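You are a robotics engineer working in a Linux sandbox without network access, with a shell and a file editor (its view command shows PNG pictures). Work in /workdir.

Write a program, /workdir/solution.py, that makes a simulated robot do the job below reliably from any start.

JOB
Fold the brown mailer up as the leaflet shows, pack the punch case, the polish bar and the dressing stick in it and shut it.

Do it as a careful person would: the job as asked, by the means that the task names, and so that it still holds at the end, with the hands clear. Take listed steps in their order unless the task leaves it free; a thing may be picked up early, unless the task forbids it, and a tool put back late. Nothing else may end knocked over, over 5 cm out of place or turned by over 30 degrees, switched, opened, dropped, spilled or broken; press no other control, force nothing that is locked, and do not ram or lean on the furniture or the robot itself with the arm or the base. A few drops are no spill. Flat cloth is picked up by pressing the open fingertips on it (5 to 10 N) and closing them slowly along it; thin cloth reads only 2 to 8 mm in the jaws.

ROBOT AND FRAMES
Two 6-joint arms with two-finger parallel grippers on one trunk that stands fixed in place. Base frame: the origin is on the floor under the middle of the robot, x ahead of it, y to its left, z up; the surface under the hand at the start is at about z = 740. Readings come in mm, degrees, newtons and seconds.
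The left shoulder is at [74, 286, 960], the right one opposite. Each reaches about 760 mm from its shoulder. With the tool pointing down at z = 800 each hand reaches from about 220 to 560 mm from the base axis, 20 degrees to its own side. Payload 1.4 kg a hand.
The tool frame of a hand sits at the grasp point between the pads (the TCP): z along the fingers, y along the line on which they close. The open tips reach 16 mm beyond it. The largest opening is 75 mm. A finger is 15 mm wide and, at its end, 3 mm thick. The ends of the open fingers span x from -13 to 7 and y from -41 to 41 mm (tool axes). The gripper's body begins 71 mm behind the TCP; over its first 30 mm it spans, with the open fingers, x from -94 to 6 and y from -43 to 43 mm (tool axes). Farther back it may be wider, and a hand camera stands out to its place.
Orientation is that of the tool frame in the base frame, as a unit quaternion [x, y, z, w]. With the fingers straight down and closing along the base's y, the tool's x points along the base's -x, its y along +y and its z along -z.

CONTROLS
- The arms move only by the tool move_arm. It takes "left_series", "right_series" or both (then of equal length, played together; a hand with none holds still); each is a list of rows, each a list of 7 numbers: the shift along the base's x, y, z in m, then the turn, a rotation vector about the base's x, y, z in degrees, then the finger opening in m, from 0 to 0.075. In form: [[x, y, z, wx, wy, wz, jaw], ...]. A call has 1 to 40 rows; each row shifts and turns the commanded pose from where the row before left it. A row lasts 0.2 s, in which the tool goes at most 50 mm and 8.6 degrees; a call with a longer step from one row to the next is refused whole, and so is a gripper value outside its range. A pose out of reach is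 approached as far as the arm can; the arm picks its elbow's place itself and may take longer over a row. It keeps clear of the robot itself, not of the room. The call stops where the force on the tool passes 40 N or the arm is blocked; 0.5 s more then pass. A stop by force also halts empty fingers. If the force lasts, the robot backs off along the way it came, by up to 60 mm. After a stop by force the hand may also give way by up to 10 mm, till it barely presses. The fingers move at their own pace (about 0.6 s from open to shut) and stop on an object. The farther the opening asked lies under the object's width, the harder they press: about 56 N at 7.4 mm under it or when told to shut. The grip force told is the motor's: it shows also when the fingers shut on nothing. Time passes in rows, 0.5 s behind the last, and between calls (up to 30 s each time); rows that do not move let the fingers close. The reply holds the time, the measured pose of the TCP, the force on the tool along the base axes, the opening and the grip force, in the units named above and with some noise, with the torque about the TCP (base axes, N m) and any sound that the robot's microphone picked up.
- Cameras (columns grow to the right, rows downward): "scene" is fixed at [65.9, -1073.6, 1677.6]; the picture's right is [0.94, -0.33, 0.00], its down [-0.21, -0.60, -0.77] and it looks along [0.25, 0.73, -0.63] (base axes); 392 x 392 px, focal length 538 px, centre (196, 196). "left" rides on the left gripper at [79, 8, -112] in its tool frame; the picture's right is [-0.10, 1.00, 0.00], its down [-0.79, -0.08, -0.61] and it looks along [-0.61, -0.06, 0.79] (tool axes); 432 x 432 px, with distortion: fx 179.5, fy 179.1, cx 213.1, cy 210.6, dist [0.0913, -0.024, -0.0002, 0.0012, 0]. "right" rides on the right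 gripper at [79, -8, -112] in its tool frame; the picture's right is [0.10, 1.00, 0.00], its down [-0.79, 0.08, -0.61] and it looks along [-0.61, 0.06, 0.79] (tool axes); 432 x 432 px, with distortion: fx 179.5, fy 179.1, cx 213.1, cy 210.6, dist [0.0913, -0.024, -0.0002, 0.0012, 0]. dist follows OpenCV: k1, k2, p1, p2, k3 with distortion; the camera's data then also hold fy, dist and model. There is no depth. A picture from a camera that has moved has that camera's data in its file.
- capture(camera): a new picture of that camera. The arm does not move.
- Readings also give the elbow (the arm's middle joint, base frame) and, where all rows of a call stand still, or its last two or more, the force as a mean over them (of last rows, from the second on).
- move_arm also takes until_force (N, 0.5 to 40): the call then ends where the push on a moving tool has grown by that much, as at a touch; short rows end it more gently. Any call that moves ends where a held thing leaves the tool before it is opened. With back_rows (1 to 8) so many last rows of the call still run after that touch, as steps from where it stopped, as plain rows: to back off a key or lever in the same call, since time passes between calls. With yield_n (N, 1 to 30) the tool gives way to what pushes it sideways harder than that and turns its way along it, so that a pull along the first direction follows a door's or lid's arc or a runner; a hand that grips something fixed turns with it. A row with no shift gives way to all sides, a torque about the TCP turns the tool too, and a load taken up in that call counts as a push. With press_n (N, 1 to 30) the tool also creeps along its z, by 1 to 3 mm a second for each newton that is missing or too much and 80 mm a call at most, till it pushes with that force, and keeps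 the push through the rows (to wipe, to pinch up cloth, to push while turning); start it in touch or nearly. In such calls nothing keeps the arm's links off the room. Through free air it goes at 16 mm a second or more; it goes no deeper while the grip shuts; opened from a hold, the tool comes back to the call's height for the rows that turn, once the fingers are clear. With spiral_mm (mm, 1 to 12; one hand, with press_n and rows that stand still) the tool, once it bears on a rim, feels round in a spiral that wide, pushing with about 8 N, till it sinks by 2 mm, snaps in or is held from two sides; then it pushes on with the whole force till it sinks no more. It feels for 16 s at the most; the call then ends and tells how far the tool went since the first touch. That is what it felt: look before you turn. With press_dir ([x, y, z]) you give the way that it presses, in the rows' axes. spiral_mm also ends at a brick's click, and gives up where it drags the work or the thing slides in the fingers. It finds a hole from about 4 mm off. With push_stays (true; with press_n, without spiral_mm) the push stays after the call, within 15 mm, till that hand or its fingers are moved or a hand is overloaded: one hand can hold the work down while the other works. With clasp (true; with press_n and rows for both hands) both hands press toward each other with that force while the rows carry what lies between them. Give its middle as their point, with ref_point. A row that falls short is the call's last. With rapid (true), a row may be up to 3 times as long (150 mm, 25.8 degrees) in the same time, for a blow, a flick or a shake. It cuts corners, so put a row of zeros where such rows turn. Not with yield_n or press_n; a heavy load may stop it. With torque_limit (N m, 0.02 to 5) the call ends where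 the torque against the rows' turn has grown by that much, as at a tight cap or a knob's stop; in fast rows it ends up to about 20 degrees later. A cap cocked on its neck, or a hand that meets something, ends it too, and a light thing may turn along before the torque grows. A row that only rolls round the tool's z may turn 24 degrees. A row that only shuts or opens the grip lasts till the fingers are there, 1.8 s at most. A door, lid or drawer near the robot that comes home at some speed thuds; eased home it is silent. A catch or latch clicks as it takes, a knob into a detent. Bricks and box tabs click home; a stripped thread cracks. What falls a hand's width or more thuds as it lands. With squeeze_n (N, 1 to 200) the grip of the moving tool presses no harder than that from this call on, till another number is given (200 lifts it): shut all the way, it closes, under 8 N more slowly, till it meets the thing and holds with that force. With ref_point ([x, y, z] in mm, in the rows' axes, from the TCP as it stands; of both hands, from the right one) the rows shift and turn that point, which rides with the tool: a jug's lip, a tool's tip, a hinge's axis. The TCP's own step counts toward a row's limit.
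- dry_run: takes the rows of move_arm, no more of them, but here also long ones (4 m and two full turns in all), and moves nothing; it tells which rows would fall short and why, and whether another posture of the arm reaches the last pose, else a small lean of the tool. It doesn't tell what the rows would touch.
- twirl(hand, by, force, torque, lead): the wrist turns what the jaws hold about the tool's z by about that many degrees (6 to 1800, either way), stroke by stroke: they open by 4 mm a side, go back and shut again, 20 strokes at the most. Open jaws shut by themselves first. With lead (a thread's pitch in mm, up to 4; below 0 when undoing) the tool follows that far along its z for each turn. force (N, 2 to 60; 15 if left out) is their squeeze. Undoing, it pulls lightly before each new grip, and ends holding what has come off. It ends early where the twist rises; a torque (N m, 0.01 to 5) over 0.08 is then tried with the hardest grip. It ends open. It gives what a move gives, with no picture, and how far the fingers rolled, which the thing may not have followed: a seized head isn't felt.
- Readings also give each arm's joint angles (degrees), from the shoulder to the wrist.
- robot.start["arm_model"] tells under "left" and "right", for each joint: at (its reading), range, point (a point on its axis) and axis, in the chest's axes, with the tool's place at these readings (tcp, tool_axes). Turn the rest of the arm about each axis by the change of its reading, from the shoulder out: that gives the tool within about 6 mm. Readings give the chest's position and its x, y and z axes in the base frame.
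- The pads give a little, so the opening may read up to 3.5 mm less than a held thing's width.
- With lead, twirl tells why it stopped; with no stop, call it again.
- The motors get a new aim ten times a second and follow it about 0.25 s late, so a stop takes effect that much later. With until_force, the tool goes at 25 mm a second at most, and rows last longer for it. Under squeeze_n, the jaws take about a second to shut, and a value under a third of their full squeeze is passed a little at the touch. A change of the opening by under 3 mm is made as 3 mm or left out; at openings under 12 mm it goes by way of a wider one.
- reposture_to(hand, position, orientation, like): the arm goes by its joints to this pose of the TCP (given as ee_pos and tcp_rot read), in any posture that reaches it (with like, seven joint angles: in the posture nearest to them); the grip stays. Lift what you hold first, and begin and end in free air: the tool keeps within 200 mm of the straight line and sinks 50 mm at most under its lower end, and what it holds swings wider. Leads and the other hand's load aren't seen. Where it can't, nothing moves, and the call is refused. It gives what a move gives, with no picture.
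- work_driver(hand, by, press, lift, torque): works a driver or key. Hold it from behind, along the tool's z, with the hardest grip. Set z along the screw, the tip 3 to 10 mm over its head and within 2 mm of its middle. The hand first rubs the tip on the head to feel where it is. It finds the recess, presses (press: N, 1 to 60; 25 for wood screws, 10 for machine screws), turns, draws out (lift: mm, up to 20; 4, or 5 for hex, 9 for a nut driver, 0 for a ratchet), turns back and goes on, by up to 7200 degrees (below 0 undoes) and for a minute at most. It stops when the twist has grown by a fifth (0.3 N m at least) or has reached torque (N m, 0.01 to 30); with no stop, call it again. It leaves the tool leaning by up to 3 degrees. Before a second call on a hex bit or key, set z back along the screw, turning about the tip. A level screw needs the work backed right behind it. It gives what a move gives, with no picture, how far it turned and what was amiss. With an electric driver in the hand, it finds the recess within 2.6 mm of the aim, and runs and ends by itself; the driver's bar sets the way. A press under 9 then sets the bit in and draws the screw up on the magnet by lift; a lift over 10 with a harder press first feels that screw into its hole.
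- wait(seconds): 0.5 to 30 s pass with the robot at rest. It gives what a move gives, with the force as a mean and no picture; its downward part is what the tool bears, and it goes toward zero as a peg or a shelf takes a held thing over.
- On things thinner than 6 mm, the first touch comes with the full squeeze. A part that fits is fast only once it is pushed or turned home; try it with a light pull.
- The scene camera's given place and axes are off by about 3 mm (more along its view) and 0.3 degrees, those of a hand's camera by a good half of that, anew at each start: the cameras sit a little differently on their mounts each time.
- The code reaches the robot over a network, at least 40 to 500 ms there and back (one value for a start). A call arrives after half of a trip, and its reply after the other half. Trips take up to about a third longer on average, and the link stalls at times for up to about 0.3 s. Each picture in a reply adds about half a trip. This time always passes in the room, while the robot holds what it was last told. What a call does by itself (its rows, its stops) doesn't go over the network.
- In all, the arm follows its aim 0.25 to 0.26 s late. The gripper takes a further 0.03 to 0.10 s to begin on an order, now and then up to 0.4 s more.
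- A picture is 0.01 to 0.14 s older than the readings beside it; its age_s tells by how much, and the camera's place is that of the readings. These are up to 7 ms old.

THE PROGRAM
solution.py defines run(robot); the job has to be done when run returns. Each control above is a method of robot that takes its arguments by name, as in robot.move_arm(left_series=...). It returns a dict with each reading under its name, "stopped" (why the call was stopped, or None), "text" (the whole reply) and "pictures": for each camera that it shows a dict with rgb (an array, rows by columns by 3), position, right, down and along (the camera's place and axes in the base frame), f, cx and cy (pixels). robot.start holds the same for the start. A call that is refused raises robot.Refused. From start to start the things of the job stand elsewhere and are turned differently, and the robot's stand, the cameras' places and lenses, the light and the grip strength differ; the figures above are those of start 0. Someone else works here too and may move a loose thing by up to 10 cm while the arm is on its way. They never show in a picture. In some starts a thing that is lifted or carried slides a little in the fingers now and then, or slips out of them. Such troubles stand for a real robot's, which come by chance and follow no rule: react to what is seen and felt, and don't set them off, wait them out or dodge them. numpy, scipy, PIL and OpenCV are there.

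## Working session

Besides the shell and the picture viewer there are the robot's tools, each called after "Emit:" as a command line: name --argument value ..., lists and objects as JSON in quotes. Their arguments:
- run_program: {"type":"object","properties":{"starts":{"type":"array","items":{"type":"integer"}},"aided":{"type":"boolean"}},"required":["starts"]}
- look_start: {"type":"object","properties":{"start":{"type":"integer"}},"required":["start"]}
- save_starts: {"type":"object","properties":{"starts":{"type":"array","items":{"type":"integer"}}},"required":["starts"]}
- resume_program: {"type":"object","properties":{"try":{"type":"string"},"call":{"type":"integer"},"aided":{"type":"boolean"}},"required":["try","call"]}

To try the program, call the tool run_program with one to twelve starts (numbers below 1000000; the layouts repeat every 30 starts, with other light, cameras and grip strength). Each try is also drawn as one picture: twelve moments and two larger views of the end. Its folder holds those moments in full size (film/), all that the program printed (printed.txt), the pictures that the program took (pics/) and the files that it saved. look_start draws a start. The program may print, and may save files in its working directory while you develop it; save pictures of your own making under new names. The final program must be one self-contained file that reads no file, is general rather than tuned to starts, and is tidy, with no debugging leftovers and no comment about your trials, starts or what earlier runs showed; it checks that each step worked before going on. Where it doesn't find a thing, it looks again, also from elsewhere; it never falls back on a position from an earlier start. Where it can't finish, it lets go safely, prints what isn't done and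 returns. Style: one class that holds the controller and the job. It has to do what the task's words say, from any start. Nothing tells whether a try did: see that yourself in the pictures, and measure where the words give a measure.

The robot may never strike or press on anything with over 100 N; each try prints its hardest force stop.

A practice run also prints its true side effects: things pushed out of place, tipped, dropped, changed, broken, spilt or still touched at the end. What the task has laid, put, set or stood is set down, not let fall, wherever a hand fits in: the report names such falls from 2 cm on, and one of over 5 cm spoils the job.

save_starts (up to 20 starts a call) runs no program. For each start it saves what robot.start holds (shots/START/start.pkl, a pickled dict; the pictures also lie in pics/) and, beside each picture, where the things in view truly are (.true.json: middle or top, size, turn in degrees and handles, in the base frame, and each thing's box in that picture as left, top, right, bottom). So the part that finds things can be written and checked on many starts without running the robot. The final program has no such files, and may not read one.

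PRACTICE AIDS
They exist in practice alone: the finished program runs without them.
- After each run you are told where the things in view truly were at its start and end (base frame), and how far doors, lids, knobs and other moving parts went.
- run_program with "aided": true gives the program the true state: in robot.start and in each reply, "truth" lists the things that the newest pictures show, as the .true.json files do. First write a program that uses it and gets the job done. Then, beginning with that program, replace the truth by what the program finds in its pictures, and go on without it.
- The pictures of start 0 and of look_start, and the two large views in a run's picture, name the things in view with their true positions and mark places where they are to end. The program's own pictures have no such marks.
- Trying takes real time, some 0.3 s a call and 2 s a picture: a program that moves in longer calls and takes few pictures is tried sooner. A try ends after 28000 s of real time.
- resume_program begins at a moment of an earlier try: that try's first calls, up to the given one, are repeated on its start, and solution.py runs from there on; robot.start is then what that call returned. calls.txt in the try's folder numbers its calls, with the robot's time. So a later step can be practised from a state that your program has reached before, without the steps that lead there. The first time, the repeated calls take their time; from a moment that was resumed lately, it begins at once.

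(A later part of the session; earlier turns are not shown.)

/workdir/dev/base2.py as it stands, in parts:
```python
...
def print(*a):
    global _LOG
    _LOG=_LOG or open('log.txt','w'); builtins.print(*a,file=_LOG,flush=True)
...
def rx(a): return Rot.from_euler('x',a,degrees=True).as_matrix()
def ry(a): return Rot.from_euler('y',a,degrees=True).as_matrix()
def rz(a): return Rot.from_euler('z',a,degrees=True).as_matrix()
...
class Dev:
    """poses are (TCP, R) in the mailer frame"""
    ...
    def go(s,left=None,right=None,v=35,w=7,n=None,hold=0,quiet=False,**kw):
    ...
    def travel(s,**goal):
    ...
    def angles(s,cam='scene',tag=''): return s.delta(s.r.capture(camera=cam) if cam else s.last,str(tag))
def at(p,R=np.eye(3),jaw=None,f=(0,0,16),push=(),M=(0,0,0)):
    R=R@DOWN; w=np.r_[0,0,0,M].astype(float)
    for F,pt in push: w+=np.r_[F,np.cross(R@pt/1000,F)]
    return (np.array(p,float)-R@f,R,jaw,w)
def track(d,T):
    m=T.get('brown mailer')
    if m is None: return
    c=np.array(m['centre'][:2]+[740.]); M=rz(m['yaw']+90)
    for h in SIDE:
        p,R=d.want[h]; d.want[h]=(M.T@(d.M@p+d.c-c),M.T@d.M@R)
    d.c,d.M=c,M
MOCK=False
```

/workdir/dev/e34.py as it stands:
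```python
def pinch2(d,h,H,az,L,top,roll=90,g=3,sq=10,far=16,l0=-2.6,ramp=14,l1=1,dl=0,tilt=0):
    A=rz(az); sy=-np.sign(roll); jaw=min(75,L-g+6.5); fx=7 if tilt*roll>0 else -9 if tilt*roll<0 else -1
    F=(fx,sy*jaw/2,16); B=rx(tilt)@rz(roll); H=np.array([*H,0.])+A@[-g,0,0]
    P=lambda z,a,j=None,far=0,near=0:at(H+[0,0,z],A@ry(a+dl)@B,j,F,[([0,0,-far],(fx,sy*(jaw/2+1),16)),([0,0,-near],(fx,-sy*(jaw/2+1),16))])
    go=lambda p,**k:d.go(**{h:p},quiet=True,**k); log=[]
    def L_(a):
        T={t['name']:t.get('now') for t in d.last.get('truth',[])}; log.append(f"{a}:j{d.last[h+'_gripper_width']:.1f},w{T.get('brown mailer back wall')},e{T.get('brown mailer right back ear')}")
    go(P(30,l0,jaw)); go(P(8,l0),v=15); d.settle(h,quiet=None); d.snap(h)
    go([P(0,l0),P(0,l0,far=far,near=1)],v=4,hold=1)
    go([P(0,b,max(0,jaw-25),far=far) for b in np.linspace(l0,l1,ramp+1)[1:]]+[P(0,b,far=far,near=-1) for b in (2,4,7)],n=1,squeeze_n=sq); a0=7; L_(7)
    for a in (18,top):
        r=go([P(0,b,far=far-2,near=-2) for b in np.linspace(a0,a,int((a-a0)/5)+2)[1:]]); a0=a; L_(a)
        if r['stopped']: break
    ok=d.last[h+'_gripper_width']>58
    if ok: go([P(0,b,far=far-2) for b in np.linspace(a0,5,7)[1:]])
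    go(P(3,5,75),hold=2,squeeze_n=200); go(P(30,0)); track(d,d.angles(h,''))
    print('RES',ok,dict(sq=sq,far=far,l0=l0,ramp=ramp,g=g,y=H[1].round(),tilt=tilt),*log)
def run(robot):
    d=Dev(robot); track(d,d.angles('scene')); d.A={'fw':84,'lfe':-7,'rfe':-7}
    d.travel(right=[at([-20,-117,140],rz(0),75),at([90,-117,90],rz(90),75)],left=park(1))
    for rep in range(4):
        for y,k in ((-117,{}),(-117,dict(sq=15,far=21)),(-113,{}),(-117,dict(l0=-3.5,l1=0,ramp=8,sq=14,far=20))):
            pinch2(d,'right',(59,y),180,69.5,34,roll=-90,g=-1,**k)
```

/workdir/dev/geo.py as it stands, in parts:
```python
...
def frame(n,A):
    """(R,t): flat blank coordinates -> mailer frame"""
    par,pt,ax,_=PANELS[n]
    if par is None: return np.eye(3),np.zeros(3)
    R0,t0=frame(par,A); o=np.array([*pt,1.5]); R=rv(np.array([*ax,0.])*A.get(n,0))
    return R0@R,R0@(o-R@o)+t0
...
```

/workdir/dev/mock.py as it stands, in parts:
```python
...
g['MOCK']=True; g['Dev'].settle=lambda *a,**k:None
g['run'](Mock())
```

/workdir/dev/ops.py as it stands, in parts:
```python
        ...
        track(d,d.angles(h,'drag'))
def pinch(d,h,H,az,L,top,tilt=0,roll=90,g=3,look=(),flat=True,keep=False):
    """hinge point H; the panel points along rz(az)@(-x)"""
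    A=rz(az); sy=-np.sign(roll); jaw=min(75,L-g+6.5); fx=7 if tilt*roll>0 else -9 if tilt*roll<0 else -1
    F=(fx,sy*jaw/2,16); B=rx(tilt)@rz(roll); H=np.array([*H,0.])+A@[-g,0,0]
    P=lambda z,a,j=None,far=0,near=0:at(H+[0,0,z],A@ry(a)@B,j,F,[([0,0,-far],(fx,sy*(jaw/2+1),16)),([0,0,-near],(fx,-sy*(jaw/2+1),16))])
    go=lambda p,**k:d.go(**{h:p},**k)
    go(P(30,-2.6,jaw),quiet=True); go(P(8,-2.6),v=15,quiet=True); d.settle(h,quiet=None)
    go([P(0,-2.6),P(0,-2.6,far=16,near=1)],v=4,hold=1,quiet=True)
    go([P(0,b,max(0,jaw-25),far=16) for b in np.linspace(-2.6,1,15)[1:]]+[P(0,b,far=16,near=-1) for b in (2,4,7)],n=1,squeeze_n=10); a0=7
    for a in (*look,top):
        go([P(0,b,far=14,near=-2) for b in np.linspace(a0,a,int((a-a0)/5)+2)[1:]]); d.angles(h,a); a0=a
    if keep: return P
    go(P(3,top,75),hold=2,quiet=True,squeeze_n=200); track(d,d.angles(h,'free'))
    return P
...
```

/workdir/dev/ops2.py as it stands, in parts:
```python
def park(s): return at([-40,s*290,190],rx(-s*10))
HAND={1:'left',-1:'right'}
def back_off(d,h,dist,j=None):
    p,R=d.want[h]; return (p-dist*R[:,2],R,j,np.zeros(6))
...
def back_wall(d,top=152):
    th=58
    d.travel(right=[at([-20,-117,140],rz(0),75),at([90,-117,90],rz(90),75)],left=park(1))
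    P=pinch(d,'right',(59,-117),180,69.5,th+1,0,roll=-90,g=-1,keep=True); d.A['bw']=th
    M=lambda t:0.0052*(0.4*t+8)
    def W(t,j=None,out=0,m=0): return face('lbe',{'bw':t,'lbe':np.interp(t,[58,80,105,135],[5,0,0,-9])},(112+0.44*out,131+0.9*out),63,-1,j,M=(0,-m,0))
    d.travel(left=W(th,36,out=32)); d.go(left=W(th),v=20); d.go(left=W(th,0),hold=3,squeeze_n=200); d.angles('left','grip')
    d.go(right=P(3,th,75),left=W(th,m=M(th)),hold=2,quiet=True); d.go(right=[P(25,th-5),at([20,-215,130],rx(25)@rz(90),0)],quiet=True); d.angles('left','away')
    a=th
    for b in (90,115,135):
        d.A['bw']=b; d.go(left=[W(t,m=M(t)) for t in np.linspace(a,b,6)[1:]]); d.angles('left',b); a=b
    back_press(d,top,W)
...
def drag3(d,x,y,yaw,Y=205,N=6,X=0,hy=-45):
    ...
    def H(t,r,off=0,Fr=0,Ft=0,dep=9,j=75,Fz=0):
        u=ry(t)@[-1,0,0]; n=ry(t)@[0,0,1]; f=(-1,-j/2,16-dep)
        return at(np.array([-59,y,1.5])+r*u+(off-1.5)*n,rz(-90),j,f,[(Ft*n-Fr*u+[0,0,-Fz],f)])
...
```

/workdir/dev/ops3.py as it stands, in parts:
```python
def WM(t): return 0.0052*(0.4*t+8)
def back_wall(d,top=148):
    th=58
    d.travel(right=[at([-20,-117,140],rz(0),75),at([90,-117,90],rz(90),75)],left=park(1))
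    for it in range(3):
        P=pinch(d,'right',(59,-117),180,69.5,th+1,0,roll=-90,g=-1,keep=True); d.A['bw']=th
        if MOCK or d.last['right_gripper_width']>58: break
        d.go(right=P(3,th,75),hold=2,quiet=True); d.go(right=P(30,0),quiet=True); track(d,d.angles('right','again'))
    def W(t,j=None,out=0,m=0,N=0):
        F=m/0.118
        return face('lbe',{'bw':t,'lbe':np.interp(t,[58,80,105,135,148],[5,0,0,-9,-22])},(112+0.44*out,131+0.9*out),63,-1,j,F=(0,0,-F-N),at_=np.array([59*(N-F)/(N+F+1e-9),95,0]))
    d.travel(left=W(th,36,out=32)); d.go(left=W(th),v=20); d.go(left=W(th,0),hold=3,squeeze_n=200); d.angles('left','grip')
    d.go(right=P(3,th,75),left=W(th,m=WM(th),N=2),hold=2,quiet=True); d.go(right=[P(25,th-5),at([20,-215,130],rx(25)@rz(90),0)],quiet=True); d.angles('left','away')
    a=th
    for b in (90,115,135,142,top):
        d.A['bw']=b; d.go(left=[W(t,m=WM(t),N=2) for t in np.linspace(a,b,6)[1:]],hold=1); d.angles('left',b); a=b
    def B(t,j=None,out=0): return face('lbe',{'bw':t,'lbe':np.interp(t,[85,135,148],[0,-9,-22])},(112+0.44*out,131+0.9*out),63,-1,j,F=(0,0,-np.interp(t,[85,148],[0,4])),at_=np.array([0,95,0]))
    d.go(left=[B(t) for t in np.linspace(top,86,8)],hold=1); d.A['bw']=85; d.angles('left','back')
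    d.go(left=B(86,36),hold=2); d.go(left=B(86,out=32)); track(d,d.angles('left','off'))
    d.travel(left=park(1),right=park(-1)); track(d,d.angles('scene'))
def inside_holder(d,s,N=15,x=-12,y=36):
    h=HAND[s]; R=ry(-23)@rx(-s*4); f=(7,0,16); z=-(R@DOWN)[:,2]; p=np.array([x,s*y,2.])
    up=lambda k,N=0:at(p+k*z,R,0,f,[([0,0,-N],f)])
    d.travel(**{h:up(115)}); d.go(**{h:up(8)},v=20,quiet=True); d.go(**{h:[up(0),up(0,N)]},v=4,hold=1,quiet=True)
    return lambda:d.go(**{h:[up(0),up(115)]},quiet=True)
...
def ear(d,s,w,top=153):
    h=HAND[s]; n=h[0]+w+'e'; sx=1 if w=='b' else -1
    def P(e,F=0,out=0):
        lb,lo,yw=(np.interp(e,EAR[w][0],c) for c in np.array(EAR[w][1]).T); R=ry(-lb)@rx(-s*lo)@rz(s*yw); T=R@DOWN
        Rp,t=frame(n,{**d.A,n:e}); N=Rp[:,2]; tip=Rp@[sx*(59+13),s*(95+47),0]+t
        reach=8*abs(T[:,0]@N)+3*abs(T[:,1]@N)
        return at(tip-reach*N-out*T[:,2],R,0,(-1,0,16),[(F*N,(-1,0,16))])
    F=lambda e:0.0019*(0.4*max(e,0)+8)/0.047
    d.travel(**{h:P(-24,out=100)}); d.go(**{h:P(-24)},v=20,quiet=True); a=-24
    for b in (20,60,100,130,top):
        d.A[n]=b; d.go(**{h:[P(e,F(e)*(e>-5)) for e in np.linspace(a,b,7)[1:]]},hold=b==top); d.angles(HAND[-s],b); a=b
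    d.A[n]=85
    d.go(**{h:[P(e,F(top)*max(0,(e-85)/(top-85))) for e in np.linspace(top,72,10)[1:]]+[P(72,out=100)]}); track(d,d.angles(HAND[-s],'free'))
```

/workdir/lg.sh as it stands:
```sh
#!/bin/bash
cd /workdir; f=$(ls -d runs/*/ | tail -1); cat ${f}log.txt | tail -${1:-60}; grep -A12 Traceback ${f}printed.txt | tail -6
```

Emit:
resume_program --try "052_start27" --call 72 --aided true

```text
start 27: the program ran to its end; ended at 152 s after 23 calls; force stops 0; side effects: parcel right side is still touched; picture: runs/055_start27/film.png
truly, at the start (base frame, mm): brown mailer middle [372.0, 45.0, 741.0], turned -89.0 degrees; punch case middle [620.0, 321.0, 748.0], turned 93.0 degrees; brown mailer inside top [376.0, 45.0, 743.0], turned -89.0 degrees; polish bar middle [560.0, -230.0, 748.0], turned 149.0 degrees; dressing stick middle [361.0, -315.0, 748.0], turned -6.0 degrees; brown mailer right inner wall middle [376.0, -169.0, 741.0], turned to 0.0 degrees (shut 90.0, open 0.0); brown mailer right wall top middle [375.0, -130.0, 741.0], turned to 0.0 degrees (shut 90.0, open 0.0); brown mailer right outer wall middle [375.0, -90.0, 741.0], turned to -0.0 degrees (shut 90.0, open 0.0); brown mailer left front ear middle [276.0, 165.0, 741.0], turned to -0.0 degrees (shut 90.0, open 0.0); brown mailer left outer wall middle [370.0, 180.0, 741.0], turned to -0.0 degrees (shut 90.0, open 0.0); brown mailer right back ear middle [469.0, -75.0, 741.0], turned to 0.0 degrees (shut 90.0, open 0.0); brown mailer front wall middle [277.0, 43.0, 741.0], turned to -0.0 degrees (shut 90.0, open 0.0); brown mailer right front ear middle [280.0, -78.0, 741.0], turned to -0.0 degrees (shut 90.0, open 0.0); brown mailer left wall top middle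 [370.0, 220.0, 741.0], turned to 0.0 degrees (shut 90.0, open 0.0); brown mailer left inner wall middle [369.0, 259.0, 741.0], turned to 0.0 degrees (shut 90.0, open 0.0); brown mailer left back ear middle [465.0, 168.0, 741.0], turned to 0.0 degrees (shut 90.0, open 0.0)
truly, at the end (base frame, mm): brown mailer middle [363.0, -46.0, 742.0], turned -84.0 degrees; punch case middle [620.0, 321.0, 748.0], turned 93.0 degrees; brown mailer inside top [367.0, -46.0, 743.0], turned -84.0 degrees; polish bar middle [563.0, -230.0, 748.0], turned 148.0 degrees; brown mailer right back ear middle [470.0, -157.0, 742.0], turned to 0.0 degrees (shut 90.0, open 0.0); brown mailer right outer wall middle [377.0, -180.0, 741.0], turned to -0.0 degrees (shut 90.0, open 0.0); brown mailer right wall top middle [382.0, -220.0, 741.0], turned to 0.1 degrees (shut 90.0, open 0.0); brown mailer right inner wall middle [386.0, -259.0, 742.0], turned to 0.1 degrees (shut 90.0, open 0.0); brown mailer back wall middle [458.0, -36.0, 742.0], turned to 0.3 degrees (shut 90.0, open 0.0); brown mailer right front ear middle [310.0, -174.0, 776.0], turned to -7.4 degrees (shut 90.0, open 0.0); brown mailer right lid wing middle [563.0, -140.0, 742.0], turned to -0.0 degrees (shut 90.0, open 0.0); brown mailer front wall middle [301.0, -53.0, 778.0], turned to 84.1 degrees (shut 90.0, open 0.0); brown mailer lid middle [551.0, -26.0, 742.0], turned to -0.4 degrees (shut 90.0, open 0.0); brown mailer left inner wall middle [340.0, 167.0, 742.0], turned to 0.1 degrees (shut 90.0, open 0.0); brown mailer left wall top middle [344.0, 128.0, 742.0], turned to -0.1 degrees (shut 90.0, open 0.0); brown mailer left front ear middle [284.0, 67.0, 776.0], turned to -7.4 degrees (shut 90.0, open 0.0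)
truly, parts that move: brown mailer right inner wall turns from 90 (shut) to 0 (open) degrees: 0 at the start, 0 to 0.1 on the way, 0.1 at the end; brown mailer right wall top turns from 90 (shut) to 0 (open) degrees: 0 at the start, 0 to 0.1 on the way, 0.1 at the end; brown mailer right outer wall turns from 90 (shut) to 0 (open) degrees: -0 at the start, -0 to -0 on the way, -0 at the end; brown mailer left front ear turns from 90 (shut) to 0 (open) degrees: -0 at the start, -7.4 to -0 on the way, -7.4 at the end; brown mailer left outer wall turns from 90 (shut) to 0 (open) degrees: -0 at the start, -0 to -0 on the way, -0 at the end; brown mailer right back ear turns from 90 (shut) to 0 (open) degrees: 0 at the start, 0 to 1.5 on the way, 0 at the end; brown mailer front wall turns from 90 (shut) to 0 (open) degrees: -0 at the start, -0 to 84.3 on the way, 84.1 at the end; brown mailer right front ear turns from 90 (shut) to 0 (open) degrees: -0 at the start, -7.4 to -0 on the way, -7.4 at the end
```

```bash
cd /workdir && ./lg.sh 300 | grep -v "^   > [0-9]* [0-9]* $" | cut -c1-130; python3 mont.py 055 right c=100,0,332,260 s=1.3 k=4 last=12
```

```text
   > 132  bw=8.6 fw=84.3 rfe=-7.4 m=[362, -46, 742, 6, 0]
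t131.5 r tip[  92.  -117.     3.2] err[0. 0. 0.] [ 0. -0. -0.] F[3.4, 2.7, 13.2] jaw 65.6 
t133.3 r tip[  91.6 -117.     6.5] err[-3.1  0.9 -1.1] [ 0.5  0.2 -1. ] F[3.8, 1.3, 11.1] jaw 65.6 
   > 133  bw=13.0
t136.2 r tip[  87.8 -122.6    9.2] err[0. 0. 0.] [0. 0. 0.] F[1.3, 0.4, 0.8] jaw 51.3 
   > 136  bw=0.5
   !! ['stopped in row 1 (right hand): the held thing left the tool; the commanded pose is now the measured one']
t138.4 r tip[  86.5 -118.8    8. ] err[-6.2 -0.7 -5.4] [-0.5  1.   0. ] F[2.9, 3.1, 9.0] jaw 51.3 
t139.9 r tip[  86.2 -120.    10.5] err[-5.2 -2.  -5.8] [ 0.1  1.3 -0.3] F[2.0, 1.0, 8.1] jaw 51.0 
t141.6 r tip[  84.4 -118.7   12.5] err[-5.5 -0.6 -6.4] [-0.3  1.2 -0.1] F[2.4, 0.1, 11.0] jaw 51.0 
t143.2 r tip[  83.1 -118.8   14.4] err[-5.2 -0.8 -7.1] [-0.2  1.4 -0.2] F[3.1, 1.4, 6.3] jaw 51.0 
t144.8 r tip[  81.4 -118.6   16.5] err[-5.  -0.7 -7.4] [0.4 1.4 0.2] F[4.5, 0.1, 3.4] jaw 51.0 
t146.5 r tip[  78.9 -118.4   17.9] err[-5.4 -0.4 -8.2] [0.2 1.6 0.2] F[4.9, -0.7, 7.4] jaw 50.7 
t148.0 r tip[  77.1 -118.5   19.5] err[-4.9 -0.5 -8.6] [-0.1  2.   0.1] F[2.6, 0.1, 8.6] jaw 50.7 
t149.6 r tip[  75.1 -118.5   20.6] err[-4.5 -0.6 -9.4] [0.  2.  0.4] F[2.8, 0.5, 9.4] jaw 50.7 
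t151.2 r tip[  71.3 -119.6   21. ] err[ -5.7  -1.7 -10.7] [-0.2  2.2  0.3] F[4.1, -0.9, 11.5] jaw 50.7 
runs/055_start27 (1014, 1208, 3)
```

```bash
cd /workdir && python3 mont.py 055 right s=2 k=2 r=0,3 c=60,100,372,330; ls runs/055_start27/pics | head -8
```

```text
097_right.json
097_right.png
099_right.json
099_right.png
102_right.json
102_right.png
104_right.json
104_right.pngTraceback (most recent call last):
  File "/workdir/mont.py", line 21, in <module>
    out=np.vstack([np.hstack(ims[i:i+k]) for i in range(0,len(ims),k)]); cv2.imwrite(kw.get('o','v/a.png'),out); print(run,out.shape)
    return _nx.concatenate(arrs, 0, dtype=dtype, casting=casting)
           ~~~~~~~~~~~~~~~^^^^^^^^^^^^^^^^^^^^^^^^^^^^^^^^^^^^^^^
ValueError: need at least one array to concatenate
```

View /workdir/v/a.png

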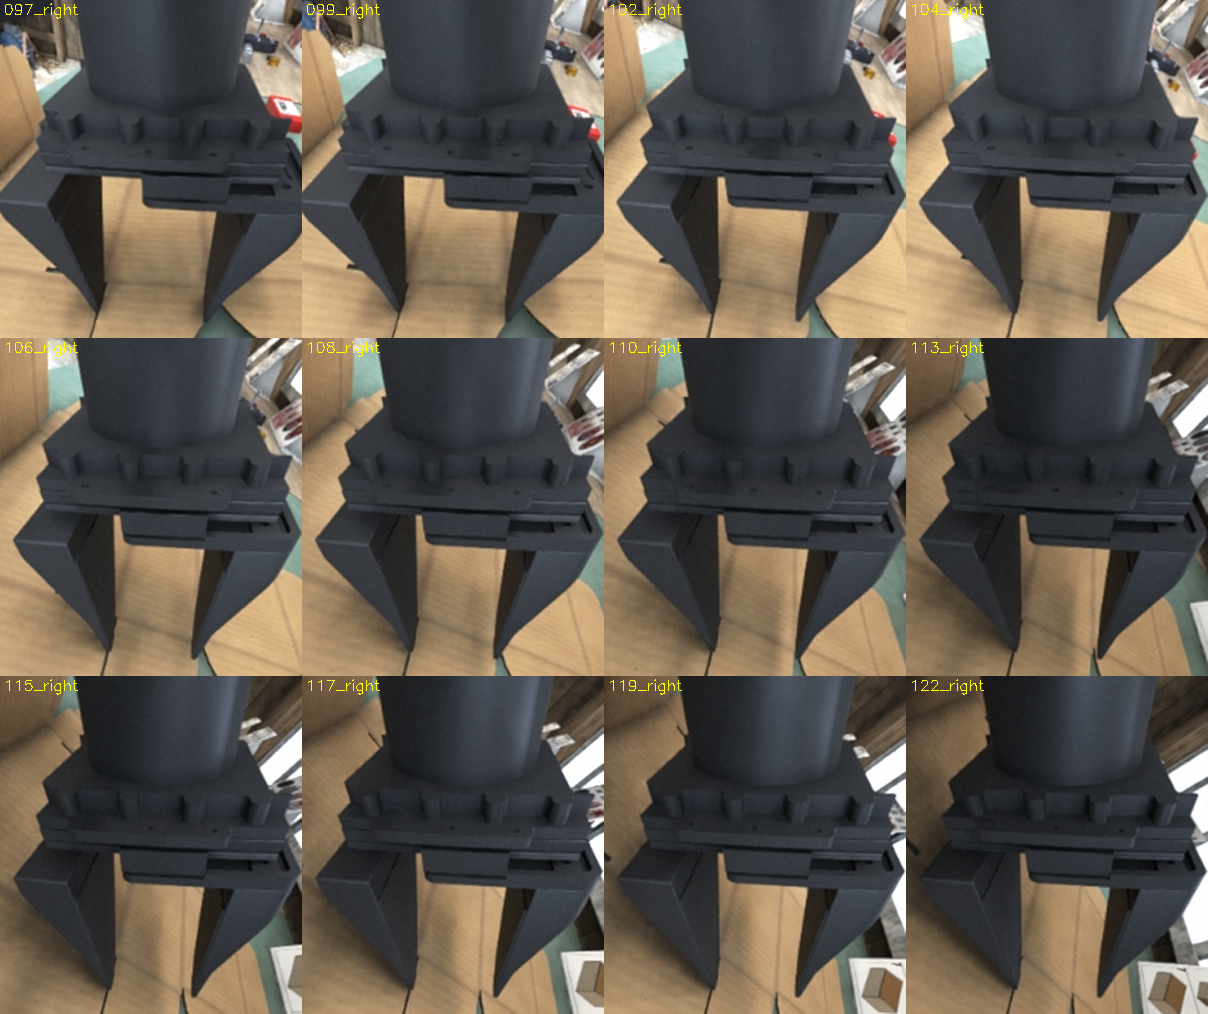

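```bash
cd /workdir && python3 - <<'E'
s=open('dev/e34.py').read()
s=s.replace("dl=0,tilt=0):","dl=0,tilt=0,yw=0):").replace("B=rx(tilt)@rz(roll)","B=rx(tilt)@rz(roll+yw)").replace("for a in (18,top):","for a in (top,):").replace("np.linspace(a0,5,7)","np.linspace(a0,-1,7)").replace("P(3,5,75)","P(1,-1,75)")
s=s.replace("print('RES',ok,dict(sq=sq,far=far,l0=l0,ramp=ramp,g=g,y=H[1].round(),tilt=tilt),*log)","print('RES',int(ok),TAG,*log)")
s=s.split("    for rep in")[0]+'''    global TAG
    for rep in range(6):
        for k in ({},dict(sq=6),dict(sq=15,far=21),dict(yw=5),dict(yw=-5),dict(tilt=4),dict(tilt=-4)):
            TAG=str(k).replace(' ',''); pinch2(d,'right',(59,-117),180,69.5,19,roll=-90,g=-1,**k)
'''
open('dev/e34.py','w').write(s)
E
./mk.sh dev/base2.py dev/geo.py dev/ops.py dev/ops2.py dev/ops3.py dev/e34.py
```

```text
(no output)
```

Emit:
resume_program --try "052_start27" --call 63 --aided true

```text
start 27: the program ran to its end; ended at 1023 s after 571 calls; force stops 0; side effects: none; picture: runs/056_start27/film.png
truly, at the start (base frame, mm): brown mailer middle [372.0, 45.0, 741.0], turned -89.0 degrees; punch case middle [620.0, 321.0, 748.0], turned 93.0 degrees; brown mailer inside top [376.0, 45.0, 743.0], turned -89.0 degrees; polish bar middle [560.0, -230.0, 748.0], turned 149.0 degrees; dressing stick middle [361.0, -315.0, 748.0], turned -6.0 degrees; brown mailer right inner wall middle [376.0, -169.0, 741.0], turned to 0.0 degrees (shut 90.0, open 0.0); brown mailer right wall top middle [375.0, -130.0, 741.0], turned to 0.0 degrees (shut 90.0, open 0.0); brown mailer right outer wall middle [375.0, -90.0, 741.0], turned to -0.0 degrees (shut 90.0, open 0.0); brown mailer left front ear middle [276.0, 165.0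, 741.0], turned to -0.0 degrees (shut 90.0, open 0.0); brown mailer left outer wall middle [370.0, 180.0, 741.0], turned to -0.0 degrees (shut 90.0, open 0.0); brown mailer right back ear middle [469.0, -75.0, 741.0], turned to 0.0 degrees (shut 90.0, open 0.0); brown mailer front wall middle [277.0, 43.0, 741.0], turned to -0.0 degrees (shut 90.0, open 0.0); brown mailer right front ear middle [280.0, -78.0, 741.0], turned to -0.0 degrees (shut 90.0, open 0.0); brown mailer left wall top middle [370.0, 220.0, 741.0], turned to 0.0 degrees (shut 90.0, open 0.0); brown mailer left inner wall middle [369.0, 259.0, 741.0], turned to 0.0 degrees (shut 90.0, open 0.0); brown mailer left back ear middle [465.0, 168.0, 741.0], turned to 0.0 degrees (shut 90.0, open 0.0)
truly, at the end (base frame, mm): brown mailer middle [410.0, -40.0, 751.0], turned -89.0 degrees; punch case middle [620.0, 321.0, 748.0], turned 93.0 degrees; polish bar middle [563.0, -232.0, 748.0], turned 150.0 degrees; dressing stick middle [361.0, -317.0, 748.0], turned -4.0 degrees; brown mailer right back ear middle [506.0, -160.0, 743.0], turned to 1.4 degrees (shut 90.0, open 0.0); brown mailer right lid wing middle [601.0, -151.0, 742.0], turned to -0.1 degrees (shut 90.0, open 0.0); brown mailer right outer wall middle [413.0, -175.0, 751.0], turned to 0.0 degrees (shut 90.0, open 0.0); brown mailer back wall middle [505.0, -38.0, 742.0], turned to 9.4 degrees (shut 90.0, open 0.0); brown mailer right wall top middle [413.0, -215.0, 751.0], turned to -0.0 degrees (shut 90.0, open 0.0); brown mailer right inner wall middle [414.0, -254.0, 751.0], turned to 0.0 degrees (shut 90.0, open 0.0); brown mailer lid middle [599.0, -36.0, 742.0], turned to -0.8 degrees (shut 90.0, open 0.0); brown mailer right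 front ear middle [352.0, -163.0, 795.0], turned to -7.1 degrees (shut 90.0, open 0.0); brown mailer front wall middle [353.0, -41.0, 796.0], turned to 83.1 degrees (shut 90.0, open 0.0); brown mailer tuck flap middle [689.0, -34.0, 742.0], turned to 0.3 degrees (shut 90.0, open 0.0); brown mailer left front ear middle [347.0, 80.0, 795.0], turned to -7.1 degrees (shut 90.0, open 0.0); brown mailer left back ear middle [501.0, 83.0, 742.0], turned to 0.7 degrees (shut 90.0, open 0.0)
truly, parts that move: brown mailer right inner wall turns from 90 (shut) to 0 (open) degrees: 0 at the start, -0.2 to 1.1 on the way, 0 at the end; brown mailer right wall top turns from 90 (shut) to 0 (open) degrees: 0 at the start, -0.2 to 1.3 on the way, -0 at the end; brown mailer right outer wall turns from 90 (shut) to 0 (open) degrees: -0 at the start, -1.9 to 1.6 on the way, 0 at the end; brown mailer left front ear turns from 90 (shut) to 0 (open) degrees: -0 at the start, -7.4 to -0 on the way, -7.1 at the end; brown mailer left outer wall turns from 90 (shut) to 0 (open) degrees: -0 at the start, -0 to -0 on the way, 0 at the end; brown mailer right back ear turns from 90 (shut) to 0 (open) degrees: 0 at the start, -1.7 to 9 on the way, 1.4 at the end; brown mailer front wall turns from 90 (shut) to 0 (open) degrees: -0 at the start, -0 to 84.3 on the way, 83.1 at the end; brown mailer right front ear turns from 90 (shut) to 0 (open) degrees: -0 at the start, -7.4 to -0 on the way, -7.1 at the end
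```

```bash
cd /workdir && ./lg.sh 900 | grep "RES\|Error" | cut -c5-190 | sed "s/'//g" | sort -s -k2,2
```

```text
1 {sq:15,far:21} 7:j67.3,w10.9,e1.3 19:j65.6,w19.1,e7.6
1 {sq:15,far:21} 7:j66.6,w10.8,e0.7 19:j65.6,w20.9,e3.2
1 {sq:15,far:21} 7:j65.6,w9.3,e1.1 19:j65.6,w20.6,e0.7
1 {sq:15,far:21} 7:j65.6,w8.8,e1.1 19:j65.6,w20.3,e0.8
1 {sq:15,far:21} 7:j65.3,w9.3,e0.2 19:j65.3,w21.0,e0.7
1 {sq:15,far:21} 7:j66.6,w16.9,e0.3 19:j65.3,w28.6,e0.6
0 {sq:6} 7:j65.6,w8.0,e1.1 19:j49.0,w3.1,e1.3
1 {sq:6} 7:j67.7,w15.0,e2.8 19:j67.3,w25.3,e9.0
1 {sq:6} 7:j65.6,w9.2,e1.0 19:j65.6,w21.2,e1.0
1 {sq:6} 7:j65.6,w8.6,e1.0 19:j65.6,w20.1,e0.9
1 {sq:6} 7:j65.6,w8.4,e0.3 19:j65.6,w20.1,e-0.2
1 {sq:6} 7:j67.3,w17.9,e1.0 19:j66.6,w28.7,e6.2
0 {tilt:-4} 7:j49.3,w5.5,e-0.0 19:j49.0,w5.5,e-0.0
1 {tilt:-4} 7:j66.0,w9.0,e-0.1 19:j66.0,w21.1,e0.8
0 {tilt:-4} 7:j51.3,w7.8,e0.0 19:j51.0,w7.8,e0.0
0 {tilt:-4} 7:j51.0,w7.1,e-0.0 19:j51.0,w7.1,e-0.0
1 {tilt:-4} 7:j66.0,w9.0,e0.5 19:j66.0,w20.6,e0.5
1 {tilt:-4} 7:j66.0,w9.6,e-0.0 19:j66.0,w21.4,e0.1
1 {tilt:4} 7:j64.9,w8.2,e1.3 19:j64.9,w19.9,e1.3
1 {tilt:4} 7:j63.2,w9.2,e-0.8 19:j63.2,w20.7,e-1.7
1 {tilt:4} 7:j64.9,w8.6,e1.0 19:j64.9,w20.4,e0.9
1 {tilt:4} 7:j64.9,w12.1,e-0.9 19:j64.9,w23.7,e-1.5
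1 {tilt:4} 7:j64.6,w17.1,e-0.3 19:j64.6,w28.8,e-0.8
1 {tilt:4} 7:j63.2,w9.9,e-0.7 19:j63.2,w20.8,e-1.7
1 {yw:-5} 7:j65.6,w9.6,e3.1 19:j65.3,w20.5,e4.3
1 {yw:-5} 7:j64.3,w8.6,e-0.7 19:j64.3,w20.7,e-1.6
1 {yw:-5} 7:j64.9,w9.0,e0.6 19:j64.9,w20.2,e1.8
1 {yw:-5} 7:j66.0,w14.8,e4.2 19:j64.9,w27.0,e3.7
1 {yw:-5} 7:j64.9,w9.0,e1.5 19:j64.9,w21.0,e1.3
1 {yw:-5} 7:j65.3,w9.3,e0.5 19:j65.3,w21.1,e0.7
1 {yw:5} 7:j67.3,w8.8,e0.8 19:j67.0,w20.5,e1.1
1 {yw:5} 7:j66.6,w9.0,e0.5 19:j66.6,w20.9,e0.7
1 {yw:5} 7:j67.3,w9.4,e1.1 19:j67.3,w20.8,e1.1
1 {yw:5} 7:j67.3,w10.0,e1.1 19:j67.0,w21.6,e0.9
1 {yw:5} 7:j66.3,w9.6,e0.1 19:j66.3,w21.2,e0.8
1 {yw:5} 7:j66.0,w9.7,e0.9 19:j66.0,w21.5,e1.1
1 {} 7:j65.6,w8.4,e1.5 19:j65.3,w19.9,e1.5
1 {} 7:j68.3,w13.6,e3.8 19:j65.6,w23.4,e8.9
1 {} 7:j68.0,w14.4,e1.7 19:j65.6,w25.5,e5.9
0 {} 7:j50.3,w7.7,e-0.0 19:j50.0,w7.7,e0.0
1 {} 7:j67.0,w13.3,e1.0 19:j65.6,w24.2,e4.6
1 {} 7:j65.6,w8.8,e1.3 19:j65.6,w20.6,e0.9
```

```bash
cd /workdir
python3 - <<'E'
s=open('dev/ops.py').read()
s=s.replace("look=(),flat=True,keep=False):","look=(),flat=True,keep=False,sq=10,fa=16):").replace("far=16","far=fa").replace("far=14","far=fa-2").replace("squeeze_n=10","squeeze_n=sq")
open('dev/ops.py','w').write(s)
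s=open('dev/ops3.py').read()
s=s.replace("69.5,th+1,0,roll=-90,g=-1,keep=True)","69.5,th+1,3,roll=-90,g=-1,keep=True,sq=14,fa=20)")
s=s.replace("def WM(t): return 0.0052*(0.4*t+8)","def WM(t): return 0.0052*(0.4*t+8)+np.interp(t,[137,143,155],[0,0.25,0.5])")
s=s.replace("[58,80,105,135,148],[5,0,0,-9,-22]","[58,80,105,135,145,155],[5,0,0,-9,-19,-42]").replace("for b in (90,115,135,142,top):","for b in (90,115,135,143,148,top):").replace("[W(t,m=WM(t),N=2) for","[W(t,m=WM(t),N=np.interp(t,[135,145],[2,5])) for")
s=s.replace("np.interp(t,[85,135,148],[0,-9,-22])","np.interp(t,[85,135,145,155],[0,-9,-19,-42])")
s=s.replace("frame(n,{**d.A,n:e}); N=Rp[:,2]; tip=Rp@[sx*(59+13)","frame(n,{w+'w':np.interp(e,[60,130],[d.A[w+'w'],d.A[w+'w']-8]),n:e}); N=Rp[:,2]; tip=Rp@[sx*(59+14)")
s=s.replace("F=lambda e:0.0019*","F=lambda e:0.0015*")
s=s.replace("d.travel(left=park(1),right=park(-1)); track(d,d.angles('scene'))","d.travel(left=park(1),right=park(-1)); track(d,d.angles('scene')); d.A['bw']=82")
open('dev/ops3.py','w').write(s)
E
cat > dev/e36.py <<'E'
def run(robot):
    d=Dev(robot); track(d,d.angles('right')); d.A={'fw':83,'lfe':-7,'rfe':-7}
    back_wall(d,153)
    drag3(d,390,0,0,X=-15,Y=215,hy=25); d.travel(left=park(1),right=park(-1)); d.angles()
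    for s in (1,-1):
        free=inside_holder(d,-s)
        ear(d,s,'b'); ear(d,s,'f'); d.travel(**{HAND[s]:park(s)}); free(); d.travel(**{HAND[-s]:park(-s)}); track(d,d.angles())
E
./mk.sh dev/base2.py dev/geo.py dev/ops.py dev/ops2.py dev/ops3.py dev/e36.py; sed -i "s/^g\['run'\](Mock())/if len(sys.argv)>1: g['Dev'].__init__.__defaults__=(g['CAL27'],(float(sys.argv[1]),float(sys.argv[2])),float(sys.argv[3]))\ng['run'](Mock())/" dev/mock.py; python3 dev/mock.py 361 -45 5
```

```text
(no output)
```

```bash
cd /workdir && tail -3 dev/mock.py; python3 dev/mock.py 361 -45 5; tail -3 /tmp/mocklog.txt
```

```text
g['MOCK']=True; g['Dev'].settle=lambda *a,**k:None
if len(sys.argv)>1: g['Dev'].__init__.__defaults__=(g['CAL27'],(float(sys.argv[1]),float(sys.argv[2])),float(sys.argv[3]))
g['run'](Mock())
   !! ['']
   !! ['']
   !! ['']
```

Emit:
resume_program --try "052_start27" --call 63 --aided true

```text
start 27: the program ran to its end; ended at 336 s after 130 calls; force stops 0; side effects: none; picture: runs/057_start27/film.png
truly, at the start (base frame, mm): brown mailer middle [372.0, 45.0, 741.0], turned -89.0 degrees; punch case middle [620.0, 321.0, 748.0], turned 93.0 degrees; brown mailer inside top [376.0, 45.0, 743.0], turned -89.0 degrees; polish bar middle [560.0, -230.0, 748.0], turned 149.0 degrees; dressing stick middle [361.0, -315.0, 748.0], turned -6.0 degrees; brown mailer right inner wall middle [376.0, -169.0, 741.0], turned to 0.0 degrees (shut 90.0, open 0.0); brown mailer right wall top middle [375.0, -130.0, 741.0], turned to 0.0 degrees (shut 90.0, open 0.0); brown mailer right outer wall middle [375.0, -90.0, 741.0], turned to -0.0 degrees (shut 90.0, open 0.0); brown mailer left front ear middle [276.0, 165.0, 741.0],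 turned to -0.0 degrees (shut 90.0, open 0.0); brown mailer left outer wall middle [370.0, 180.0, 741.0], turned to -0.0 degrees (shut 90.0, open 0.0); brown mailer right back ear middle [469.0, -75.0, 741.0], turned to 0.0 degrees (shut 90.0, open 0.0); brown mailer front wall middle [277.0, 43.0, 741.0], turned to -0.0 degrees (shut 90.0, open 0.0); brown mailer right front ear middle [280.0, -78.0, 741.0], turned to -0.0 degrees (shut 90.0, open 0.0); brown mailer left wall top middle [370.0, 220.0, 741.0], turned to 0.0 degrees (shut 90.0, open 0.0); brown mailer left inner wall middle [369.0, 259.0, 741.0], turned to 0.0 degrees (shut 90.0, open 0.0); brown mailer left back ear middle [465.0, 168.0, 741.0], turned to 0.0 degrees (shut 90.0, open 0.0)
truly, at the end (base frame, mm): brown mailer middle [391.0, 0.0, 741.0], turned -90.0 degrees; punch case middle [620.0, 321.0, 748.0], turned 93.0 degrees; brown mailer inside top [395.0, 0.0, 743.0], turned -90.0 degrees; polish bar middle [563.0, -230.0, 748.0], turned 148.0 degrees; dressing stick middle [361.0, -318.0, 748.0], turned -5.0 degrees; brown mailer right inner wall middle [391.0, -214.0, 742.0], turned to 0.1 degrees (shut 90.0, open 0.0); brown mailer left inner wall middle [392.0, 214.0, 742.0], turned to 0.1 degrees (shut 90.0, open 0.0); brown mailer right wall top middle [391.0, -175.0, 742.0], turned to -0.1 degrees (shut 90.0, open 0.0); brown mailer left wall top middle [392.0, 175.0, 742.0], turned to -0.1 degrees (shut 90.0, open 0.0); brown mailer right lid wing middle [499.0, -115.0, 862.0], turned to -0.1 degrees (shut 90.0, open 0.0); brown mailer left lid wing middle [499.0, 114.0, 863.0], turned to 1.2 degrees (shut 90.0, open 0.0); brown mailer right front ear middle [350.0, -98.0,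 781.0], turned to 83.8 degrees (shut 90.0, open 0.0); brown mailer left front ear middle [351.0, 97.0, 781.0], turned to 85.2 degrees (shut 90.0, open 0.0); brown mailer right outer wall middle [391.0, -135.0, 742.0], turned to 0.0 degrees (shut 90.0, open 0.0); brown mailer left outer wall middle [391.0, 135.0, 742.0], turned to 0.0 degrees (shut 90.0, open 0.0); brown mailer right back ear middle [439.0, -97.0, 784.0], turned to 85.7 degrees (shut 90.0, open 0.0)
truly, parts that move: brown mailer right inner wall turns from 90 (shut) to 0 (open) degrees: 0 at the start, 0 to 0.3 on the way, 0.1 at the end; brown mailer right wall top turns from 90 (shut) to 0 (open) degrees: 0 at the start, -0.1 to 0.8 on the way, -0.1 at the end; brown mailer right outer wall turns from 90 (shut) to 0 (open) degrees: -0 at the start, -1.4 to 0.1 on the way, 0 at the end; brown mailer left front ear turns from 90 (shut) to 0 (open) degrees: -0 at the start, -7.4 to 159.3 on the way, 85.2 at the end; brown mailer left outer wall turns from 90 (shut) to 0 (open) degrees: -0 at the start, -0 to 0.6 on the way, 0 at the end; brown mailer right back ear turns from 90 (shut) to 0 (open) degrees: 0 at the start, -20 to 160.2 on the way, 85.7 at the end; brown mailer front wall turns from 90 (shut) to 0 (open) degrees: -0 at the start, -0 to 86.9 on the way, 77.7 at the end; brown mailer right front ear turns from 90 (shut) to 0 (open) degrees: -0 at the start, -7.4 to 155.7 on the way, 83.8 at the end
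```

```bash
cd /workdir && cat > lc.sh <<'E'
#!/bin/bash
# compact log: angle changes only
cd /workdir; f=$(ls -d runs/*/ | tail -1); grep -v "^t" ${f}log.txt | tail -${1:-200} | sed 's/^   > //; s/, /,/g' | cut -c1-150 | tr '\n' '|' ; echo; grep -A22 Traceback ${f}printed.txt | tail -4
E
chmod +x lc.sh; ./lc.sh
```

```text
111  fw=84.3 lfe=-7.4 rfe=-7.4 m=[361,-45,742,5,0]|129  bw=6.7 rbe=6.5|132  bw=3.1 rbe=0.2|132 59 |135  m=[362,-46,745,6,3]|138 again |148  m=[361,-46,743,6,1]|152  bw=9.0 rbe=4.2|156  bw=56.5 rbe=10.2|156 59 |164  lbe=6.1|164 grip |169  m=[364,-47,741,7,0]|169 away |172  bw=88.4 lbe=-0.6 rbe=1.5|172 90 |174  bw=114.3 lbe=-3.4|174 115 |177  bw=134.9 lbe=-8.2 rbe=-0.2 m=[361,-45,742,6,0]|177 135 |180  bw=141.1 lbe=-15.4 rbe=-8.5|180 143 |182  bw=145.3 lbe=-24.1 rbe=-19.2|182 148 |185  bw=149.2 lbe=-35.4|185 153 |190  bw=85.7 lbe=-13.0 m=[389,-56,742,20,0]|190 back |193 off |198  rbe=-12.9|210  m=[385,-9,741,4,0]|210 drag |216  m=[391,0,741,0,0]|216 drag |224  bw=78.2 fw=82.6|232  lbe=-9.9|234  bw=80.1 lbe=17.6|234 20 |237  lbe=55.9|237 60 |239  lbe=98.9|239 100 |242  bw=75.5 lbe=130.5|242 130 |245  bw=68.1 lbe=157.0|245 153 |248  lbe=83.5|248 free |254  lfe=16.1|254 20 |257  fw=86.9 lfe=50.9|257 60 |260  fw=83.0 lfe=99.9|260 100 |263  fw=77.2 lfe=131.3|263 130 |265  fw=74.6 lfe=159.3|265 153 |269  lfe=85.3|269 free |289  rbe=-7.9|291  bw=81.1 rbe=15.8|291 20 |294  rbe=53.2|294 60 |296  bw=79.5 rbe=98.7|296 100 |299  bw=76.3 rbe=131.4|299 130 |302  bw=68.1 rbe=160.2|302 153 |306  rbe=85.8|306 free |310  rfe=-4.2|312  fw=83.0 rfe=17.5|312 20 |315  fw=84.9 rfe=53.6|315 60 |317  fw=82.0 rfe=95.7|317 100 |320  fw=78.7 rfe=129.0|320 130 |323  rfe=155.7|323 153 |327  rfe=83.8|327 free |
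```

```bash
cd /workdir
cat >> dev/ops3.py <<'E'
def roll(d,s,X=-12,lb=24,seq2=([(30,25,44),(55,28,46),(75,30,48)],[(90,35,51),(95,48,54)],[(95,60,56),(95,72,58)],[(92,84,58),(90,90,58)]),crease=True):
    h=HAND[s]; k=h[0]; go=lambda p,**kw:d.go(**{h:p},**kw)
    if crease:
        d.travel(**{h:at([-42,s*215,120],ry(-8),75)})
        for it in range(3):
            P=pinch(d,h,(-42,s*178.2),-s*90,71.1,32,8*s,roll=90*s,sq=12,fa=18,keep=True)
            ok=MOCK or d.last[h+'_gripper_width']>58
            go(P(3,32,75),hold=2,quiet=True,squeeze_n=200); go([P(15,22),P(50,0)],quiet=True); track(d,d.angles(h,'free'))
            if ok: break
    un=lambda a:np.array([0,s*np.cos(np.radians(a)),np.sin(np.radians(a))])
    def pt(a,b,c,r=50): return np.array([X,s*98,1.5])+73.3*un(a)+6.9*un(a+b)+r*un(a+b+c)-1.5*un(a+b+c+90)
    def B(p,t,j,F=(0,0,0),l=lb): f=(4*(l>12),-s*j/2,16); return at(p,ry(-l)@rx(-s*t),j,f,[(np.array(F),f)])
    M=0.1
    go([B([X,s*270,60],50,0,l=10),B([X,s*262,8],50,0,l=10)],quiet=True); go(B([X,s*238,5],50,0,l=10),v=8,quiet=True)
    seq=[(3,2,18),(15,5,20),(30,7,22),(45,8,22),(65,8,22),(80,8,22)]
    go([B(pt(*q,r=r)-4*un(sum(q)+90),50,0,un(sum(q)+90)*M/0.12,l) for q,r,l in zip(seq,np.linspace(55,44,6),np.linspace(10,lb,6))],v=12,quiet=True); d.A.update({k+'ow':80,k+'wt':8,k+'iw':22}); d.angles(h,'up')
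    def pin(b,c,r,a=88,zA=35):
        p=pt(a,b,c,r); dw=abs(p[1]-s*101); dz=np.clip(p[2]-zA,0,np.sqrt(max(75**2-dw**2,0)))
        return B(p,np.degrees(np.arctan2(dz,dw)),np.hypot(dz,dw),un(a+b+c+90)*M/0.05*[1,0,1]+un(a+b+c)*2*[1,0,1])
    go(B(pt(80,8,22,44)-2*un(200),50,75,un(200)*1.2),hold=2,quiet=True)
    for part in seq2:
        d.A.update({k+'ow':88,k+'wt':part[-1][0],k+'iw':part[-1][1]})
        r=go([pin(*q) for q in part],n=3,squeeze_n=200); d.angles(h,part[-1])
    r=go((None,None,0),hold=3); d.angles(h,'sq')
def click(d,s):
    h=HAND[s]; go=lambda p,**kw:d.go(**{h:p},**kw)
    P=lambda z,j=None,N=0:at([25,s*95,z],ry(-35),j,(-1,0,16),[([0,0,-N],(6,0,-71))])
    go((None,None,30),hold=2,quiet=True); go(P(20),quiet=True); go(P(12),v=5,quiet=True); go(P(12,0),hold=4,squeeze_n=6); d.angles(h,'sq6')
    for z,N in ((8,4),(7,10),(6,16),(5,22)):
        r=go(P(z,N=N),n=3,hold=1); d.angles(h,N)
        if 'click' in r['text']: break
    go(P(12),n=3,quiet=True); go(P(12,30),hold=2,quiet=True,squeeze_n=200); go(back_off(d,h,100),quiet=True); track(d,d.angles(h,'free'))
E
cat dev/e25.py; cat > dev/e37.py <<'E'
def run(robot):
    d=Dev(robot,c=(391,0),yaw=0); track(d,d.angles()); d.A={'fw':78,'bw':77,'lfe':85,'rfe':85,'lbe':85,'rbe':85}
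    for s in (-1,1):
        free=inside_holder(d,-s,N=10,x=-14,y=52)
        roll(d,s); free(); d.travel(**{HAND[-s]:park(-s)}); click(d,s); d.travel(**{HAND[s]:park(s)}); track(d,d.angles())
E
./mk.sh dev/base2.py dev/geo.py dev/ops.py dev/ops2.py dev/ops3.py dev/e37.py; python3 dev/mock.py | uniq | cut -c1-220; grep -n "def roll\|def click\|def pinch" solution.py; tail -2 runs/057_start27/calls.txt
```

```text
def run(robot):
    d=Dev(robot); track(d,d.angles('right')); h='right'
    G=lambda x,z,l,j=None,N=0:at([x,-95,z],ry(-l),j,(0,0,16),[([0,0,-N],(6,0,-71))])
    d.go(right=G(0,110,10,30),quiet=True); d.go(right=G(25,85,35),quiet=True); d.settle(h); d.go(right=G(25,25,35),n=8); d.angles(h)
    d.go(right=G(25,12,35),n=3,hold=1); d.angles(h)
    d.go(right=G(25,12,35,0),hold=5,squeeze_n=6); d.angles(h,'sq')
    for z,N in ((8,4),(7,10),(6,16),(5,22)):
        d.go(right=G(25,z,35,None,N),hold=2); d.angles(h,N)
    d.go(right=G(25,5,35,0,22),hold=4,squeeze_n=25); d.angles(h,'sq25')
    d.go(right=G(25,5,35,14,22),hold=4); d.angles(h,'open14')
    d.go(right=G(25,10,35),hold=1)
    d.go(right=G(25,10,35,40),hold=3); d.angles('right','open'); d.go(right=G(-20,110,30)); d.angles('right')
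line [372, 321] {'l rack/lfe': 5}
line [373, 359, 338] {'hands': -4}
line [373, 359, 338] {'hands': -3}
line [373, 359, 338] {'hands': 0}
line [373, 360, 338] {'hands': 6}
line [373, 322] {'l rack/lfe': 5, 'hands': 6}
line [373, 364, 362] {'r rack/row': 5, 'r rack/rwt': 3, 'r rack/riw': 4}
line [373, 366, 362] {'r rack/rfe': 5, 'r rack/row': 1, 'r rack/rwt': 0, 'r rack/riw': 0}
line [373, 366, 362] {'r rack/rfe': 4, 'r rack/row': 0, 'r rack/rwt': 0, 'r rack/riw': 0}
line [373, 366, 362] {'r rack/rfe': 3, 'r rack/row': 0, 'r rack/rwt': 0, 'r rack/riw': 0}
line [373, 366, 362] {'r rack/rfe': 2, 'r rack/row': 0, 'r rack/rwt': 0, 'r rack/riw': 0}
line [373, 368, 362] {'r rack/rfe': 4, 'r rack/row': 0, 'r rack/rwt': 0, 'r rack/riw': 0}
line [373, 368, 362] {'r rack/row': 5, 'r rack/rwt': 3, 'r rack/riw': 4}
line [372, 321] {'r rack/rfe': 5, 'r rack/row': 5, 'r rack/rwt': 3, 'r rack/riw': 5}
line [373, 359, 338] {'hands': -3}
line [373, 359, 338] {'hands': -4}
line [373, 359, 338] {'hands': 1}
line [373, 322] {'r rack/rfe': 5, 'r rack/row': 5, 'r rack/rwt': 3, 'r rack/riw': 5}
line [373, 364, 362] {'l rack/low': 5, 'l rack/lwt': 3, 'l rack/liw': 4}
line [373, 366, 362] {'l rack/lfe': 5, 'l rack/low': 1, 'l rack/lwt': 0, 'l rack/liw': 0}
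line [373, 366, 362] {'l rack/lfe': 4, 'l rack/low': 0, 'l rack/lwt': 0, 'l rack/liw': 0}
line [373, 366, 362] {'l rack/lfe': 3, 'l rack/low': 0, 'l rack/lwt': 0, 'l rack/liw': 0}
line [373, 366, 362] {'l rack/lfe': 2, 'l rack/low': 0, 'l rack/lwt': 0, 'l rack/liw': 0}
line [373, 368, 362] {'l rack/lfe': 4, 'l rack/low': 0, 'l rack/lwt': 0, 'l rack/liw': 0}
line [373, 368, 362] {'l rack/low': 5, 'l rack/lwt': 3, 'l rack/liw': 4}
184:def pinch(d,h,H,az,L,top,tilt=0,roll=90,g=3,look=(),flat=True,keep=False,sq=10,fa=16):
337:def roll(d,s,X=-12,lb=24,seq2=([(30,25,44),(55,28,46),(75,30,48)],[(90,35,51),(95,48,54)],[(95,60,56),(95,72,58)],[(92,84,58),(90,90,58)]),crease=True):
361:def click(d,s):
192 335.1 s move_arm
193 335.5 s capture
```

```bash
cd /workdir && python3 - <<'E'
s=open('dev/ops3.py').read()
s=s.replace("def roll(d,s,X=-12","def roll(d,s,free,X=-12").replace("""squeeze_n=200); d.angles(h,part[-1])
""","""squeeze_n=200); d.angles(h,part[-1])
        if part is seq2[1]: free()
""")
open('dev/ops3.py','w').write(s)
E
cat > dev/e37.py <<'E'
def run(robot):
    d=Dev(robot,c=(391,0),yaw=0); track(d,d.angles()); d.A={'fw':78,'bw':77,'lfe':85,'rfe':85,'lbe':85,'rbe':85}
    for s in (-1,1):
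        free=inside_holder(d,-s,N=10,x=-12,y=42)
        def off(): free(); d.travel(**{HAND[-s]:park(-s)})
        roll(d,s,off); click(d,s); d.travel(**{HAND[s]:park(s)}); track(d,d.angles())
E
./mk.sh dev/base2.py dev/geo.py dev/ops.py dev/ops2.py dev/ops3.py dev/e37.py; python3 dev/mock.py | uniq | grep -v "363\]"| cut -c1-220
```

```text
line [375, 359, 338] {'hands': -8}
line [375, 360, 374, 322] {'hands': -9}
line [373, 321] {'r rack/rwt': 4, 'r rack/riw': 5}
line [375, 359, 338] {'hands': -8}
line [375, 360, 374, 322] {'r rack/rwt': 4, 'r rack/riw': 5, 'hands': -8}
```

```bash
cd /workdir && sed -i 's/if part is seq2\[1\]: free()/if part is seq2[0]: free()/' dev/ops3.py && sed -i 's/x=-12,y=42/x=-12,y=38/' dev/e37.py && ./mk.sh dev/base2.py dev/geo.py dev/ops.py dev/ops2.py dev/ops3.py dev/e37.py; python3 dev/mock.py | uniq | grep -v "363\]"| cut -c1-220
```

```text
(no output)
```

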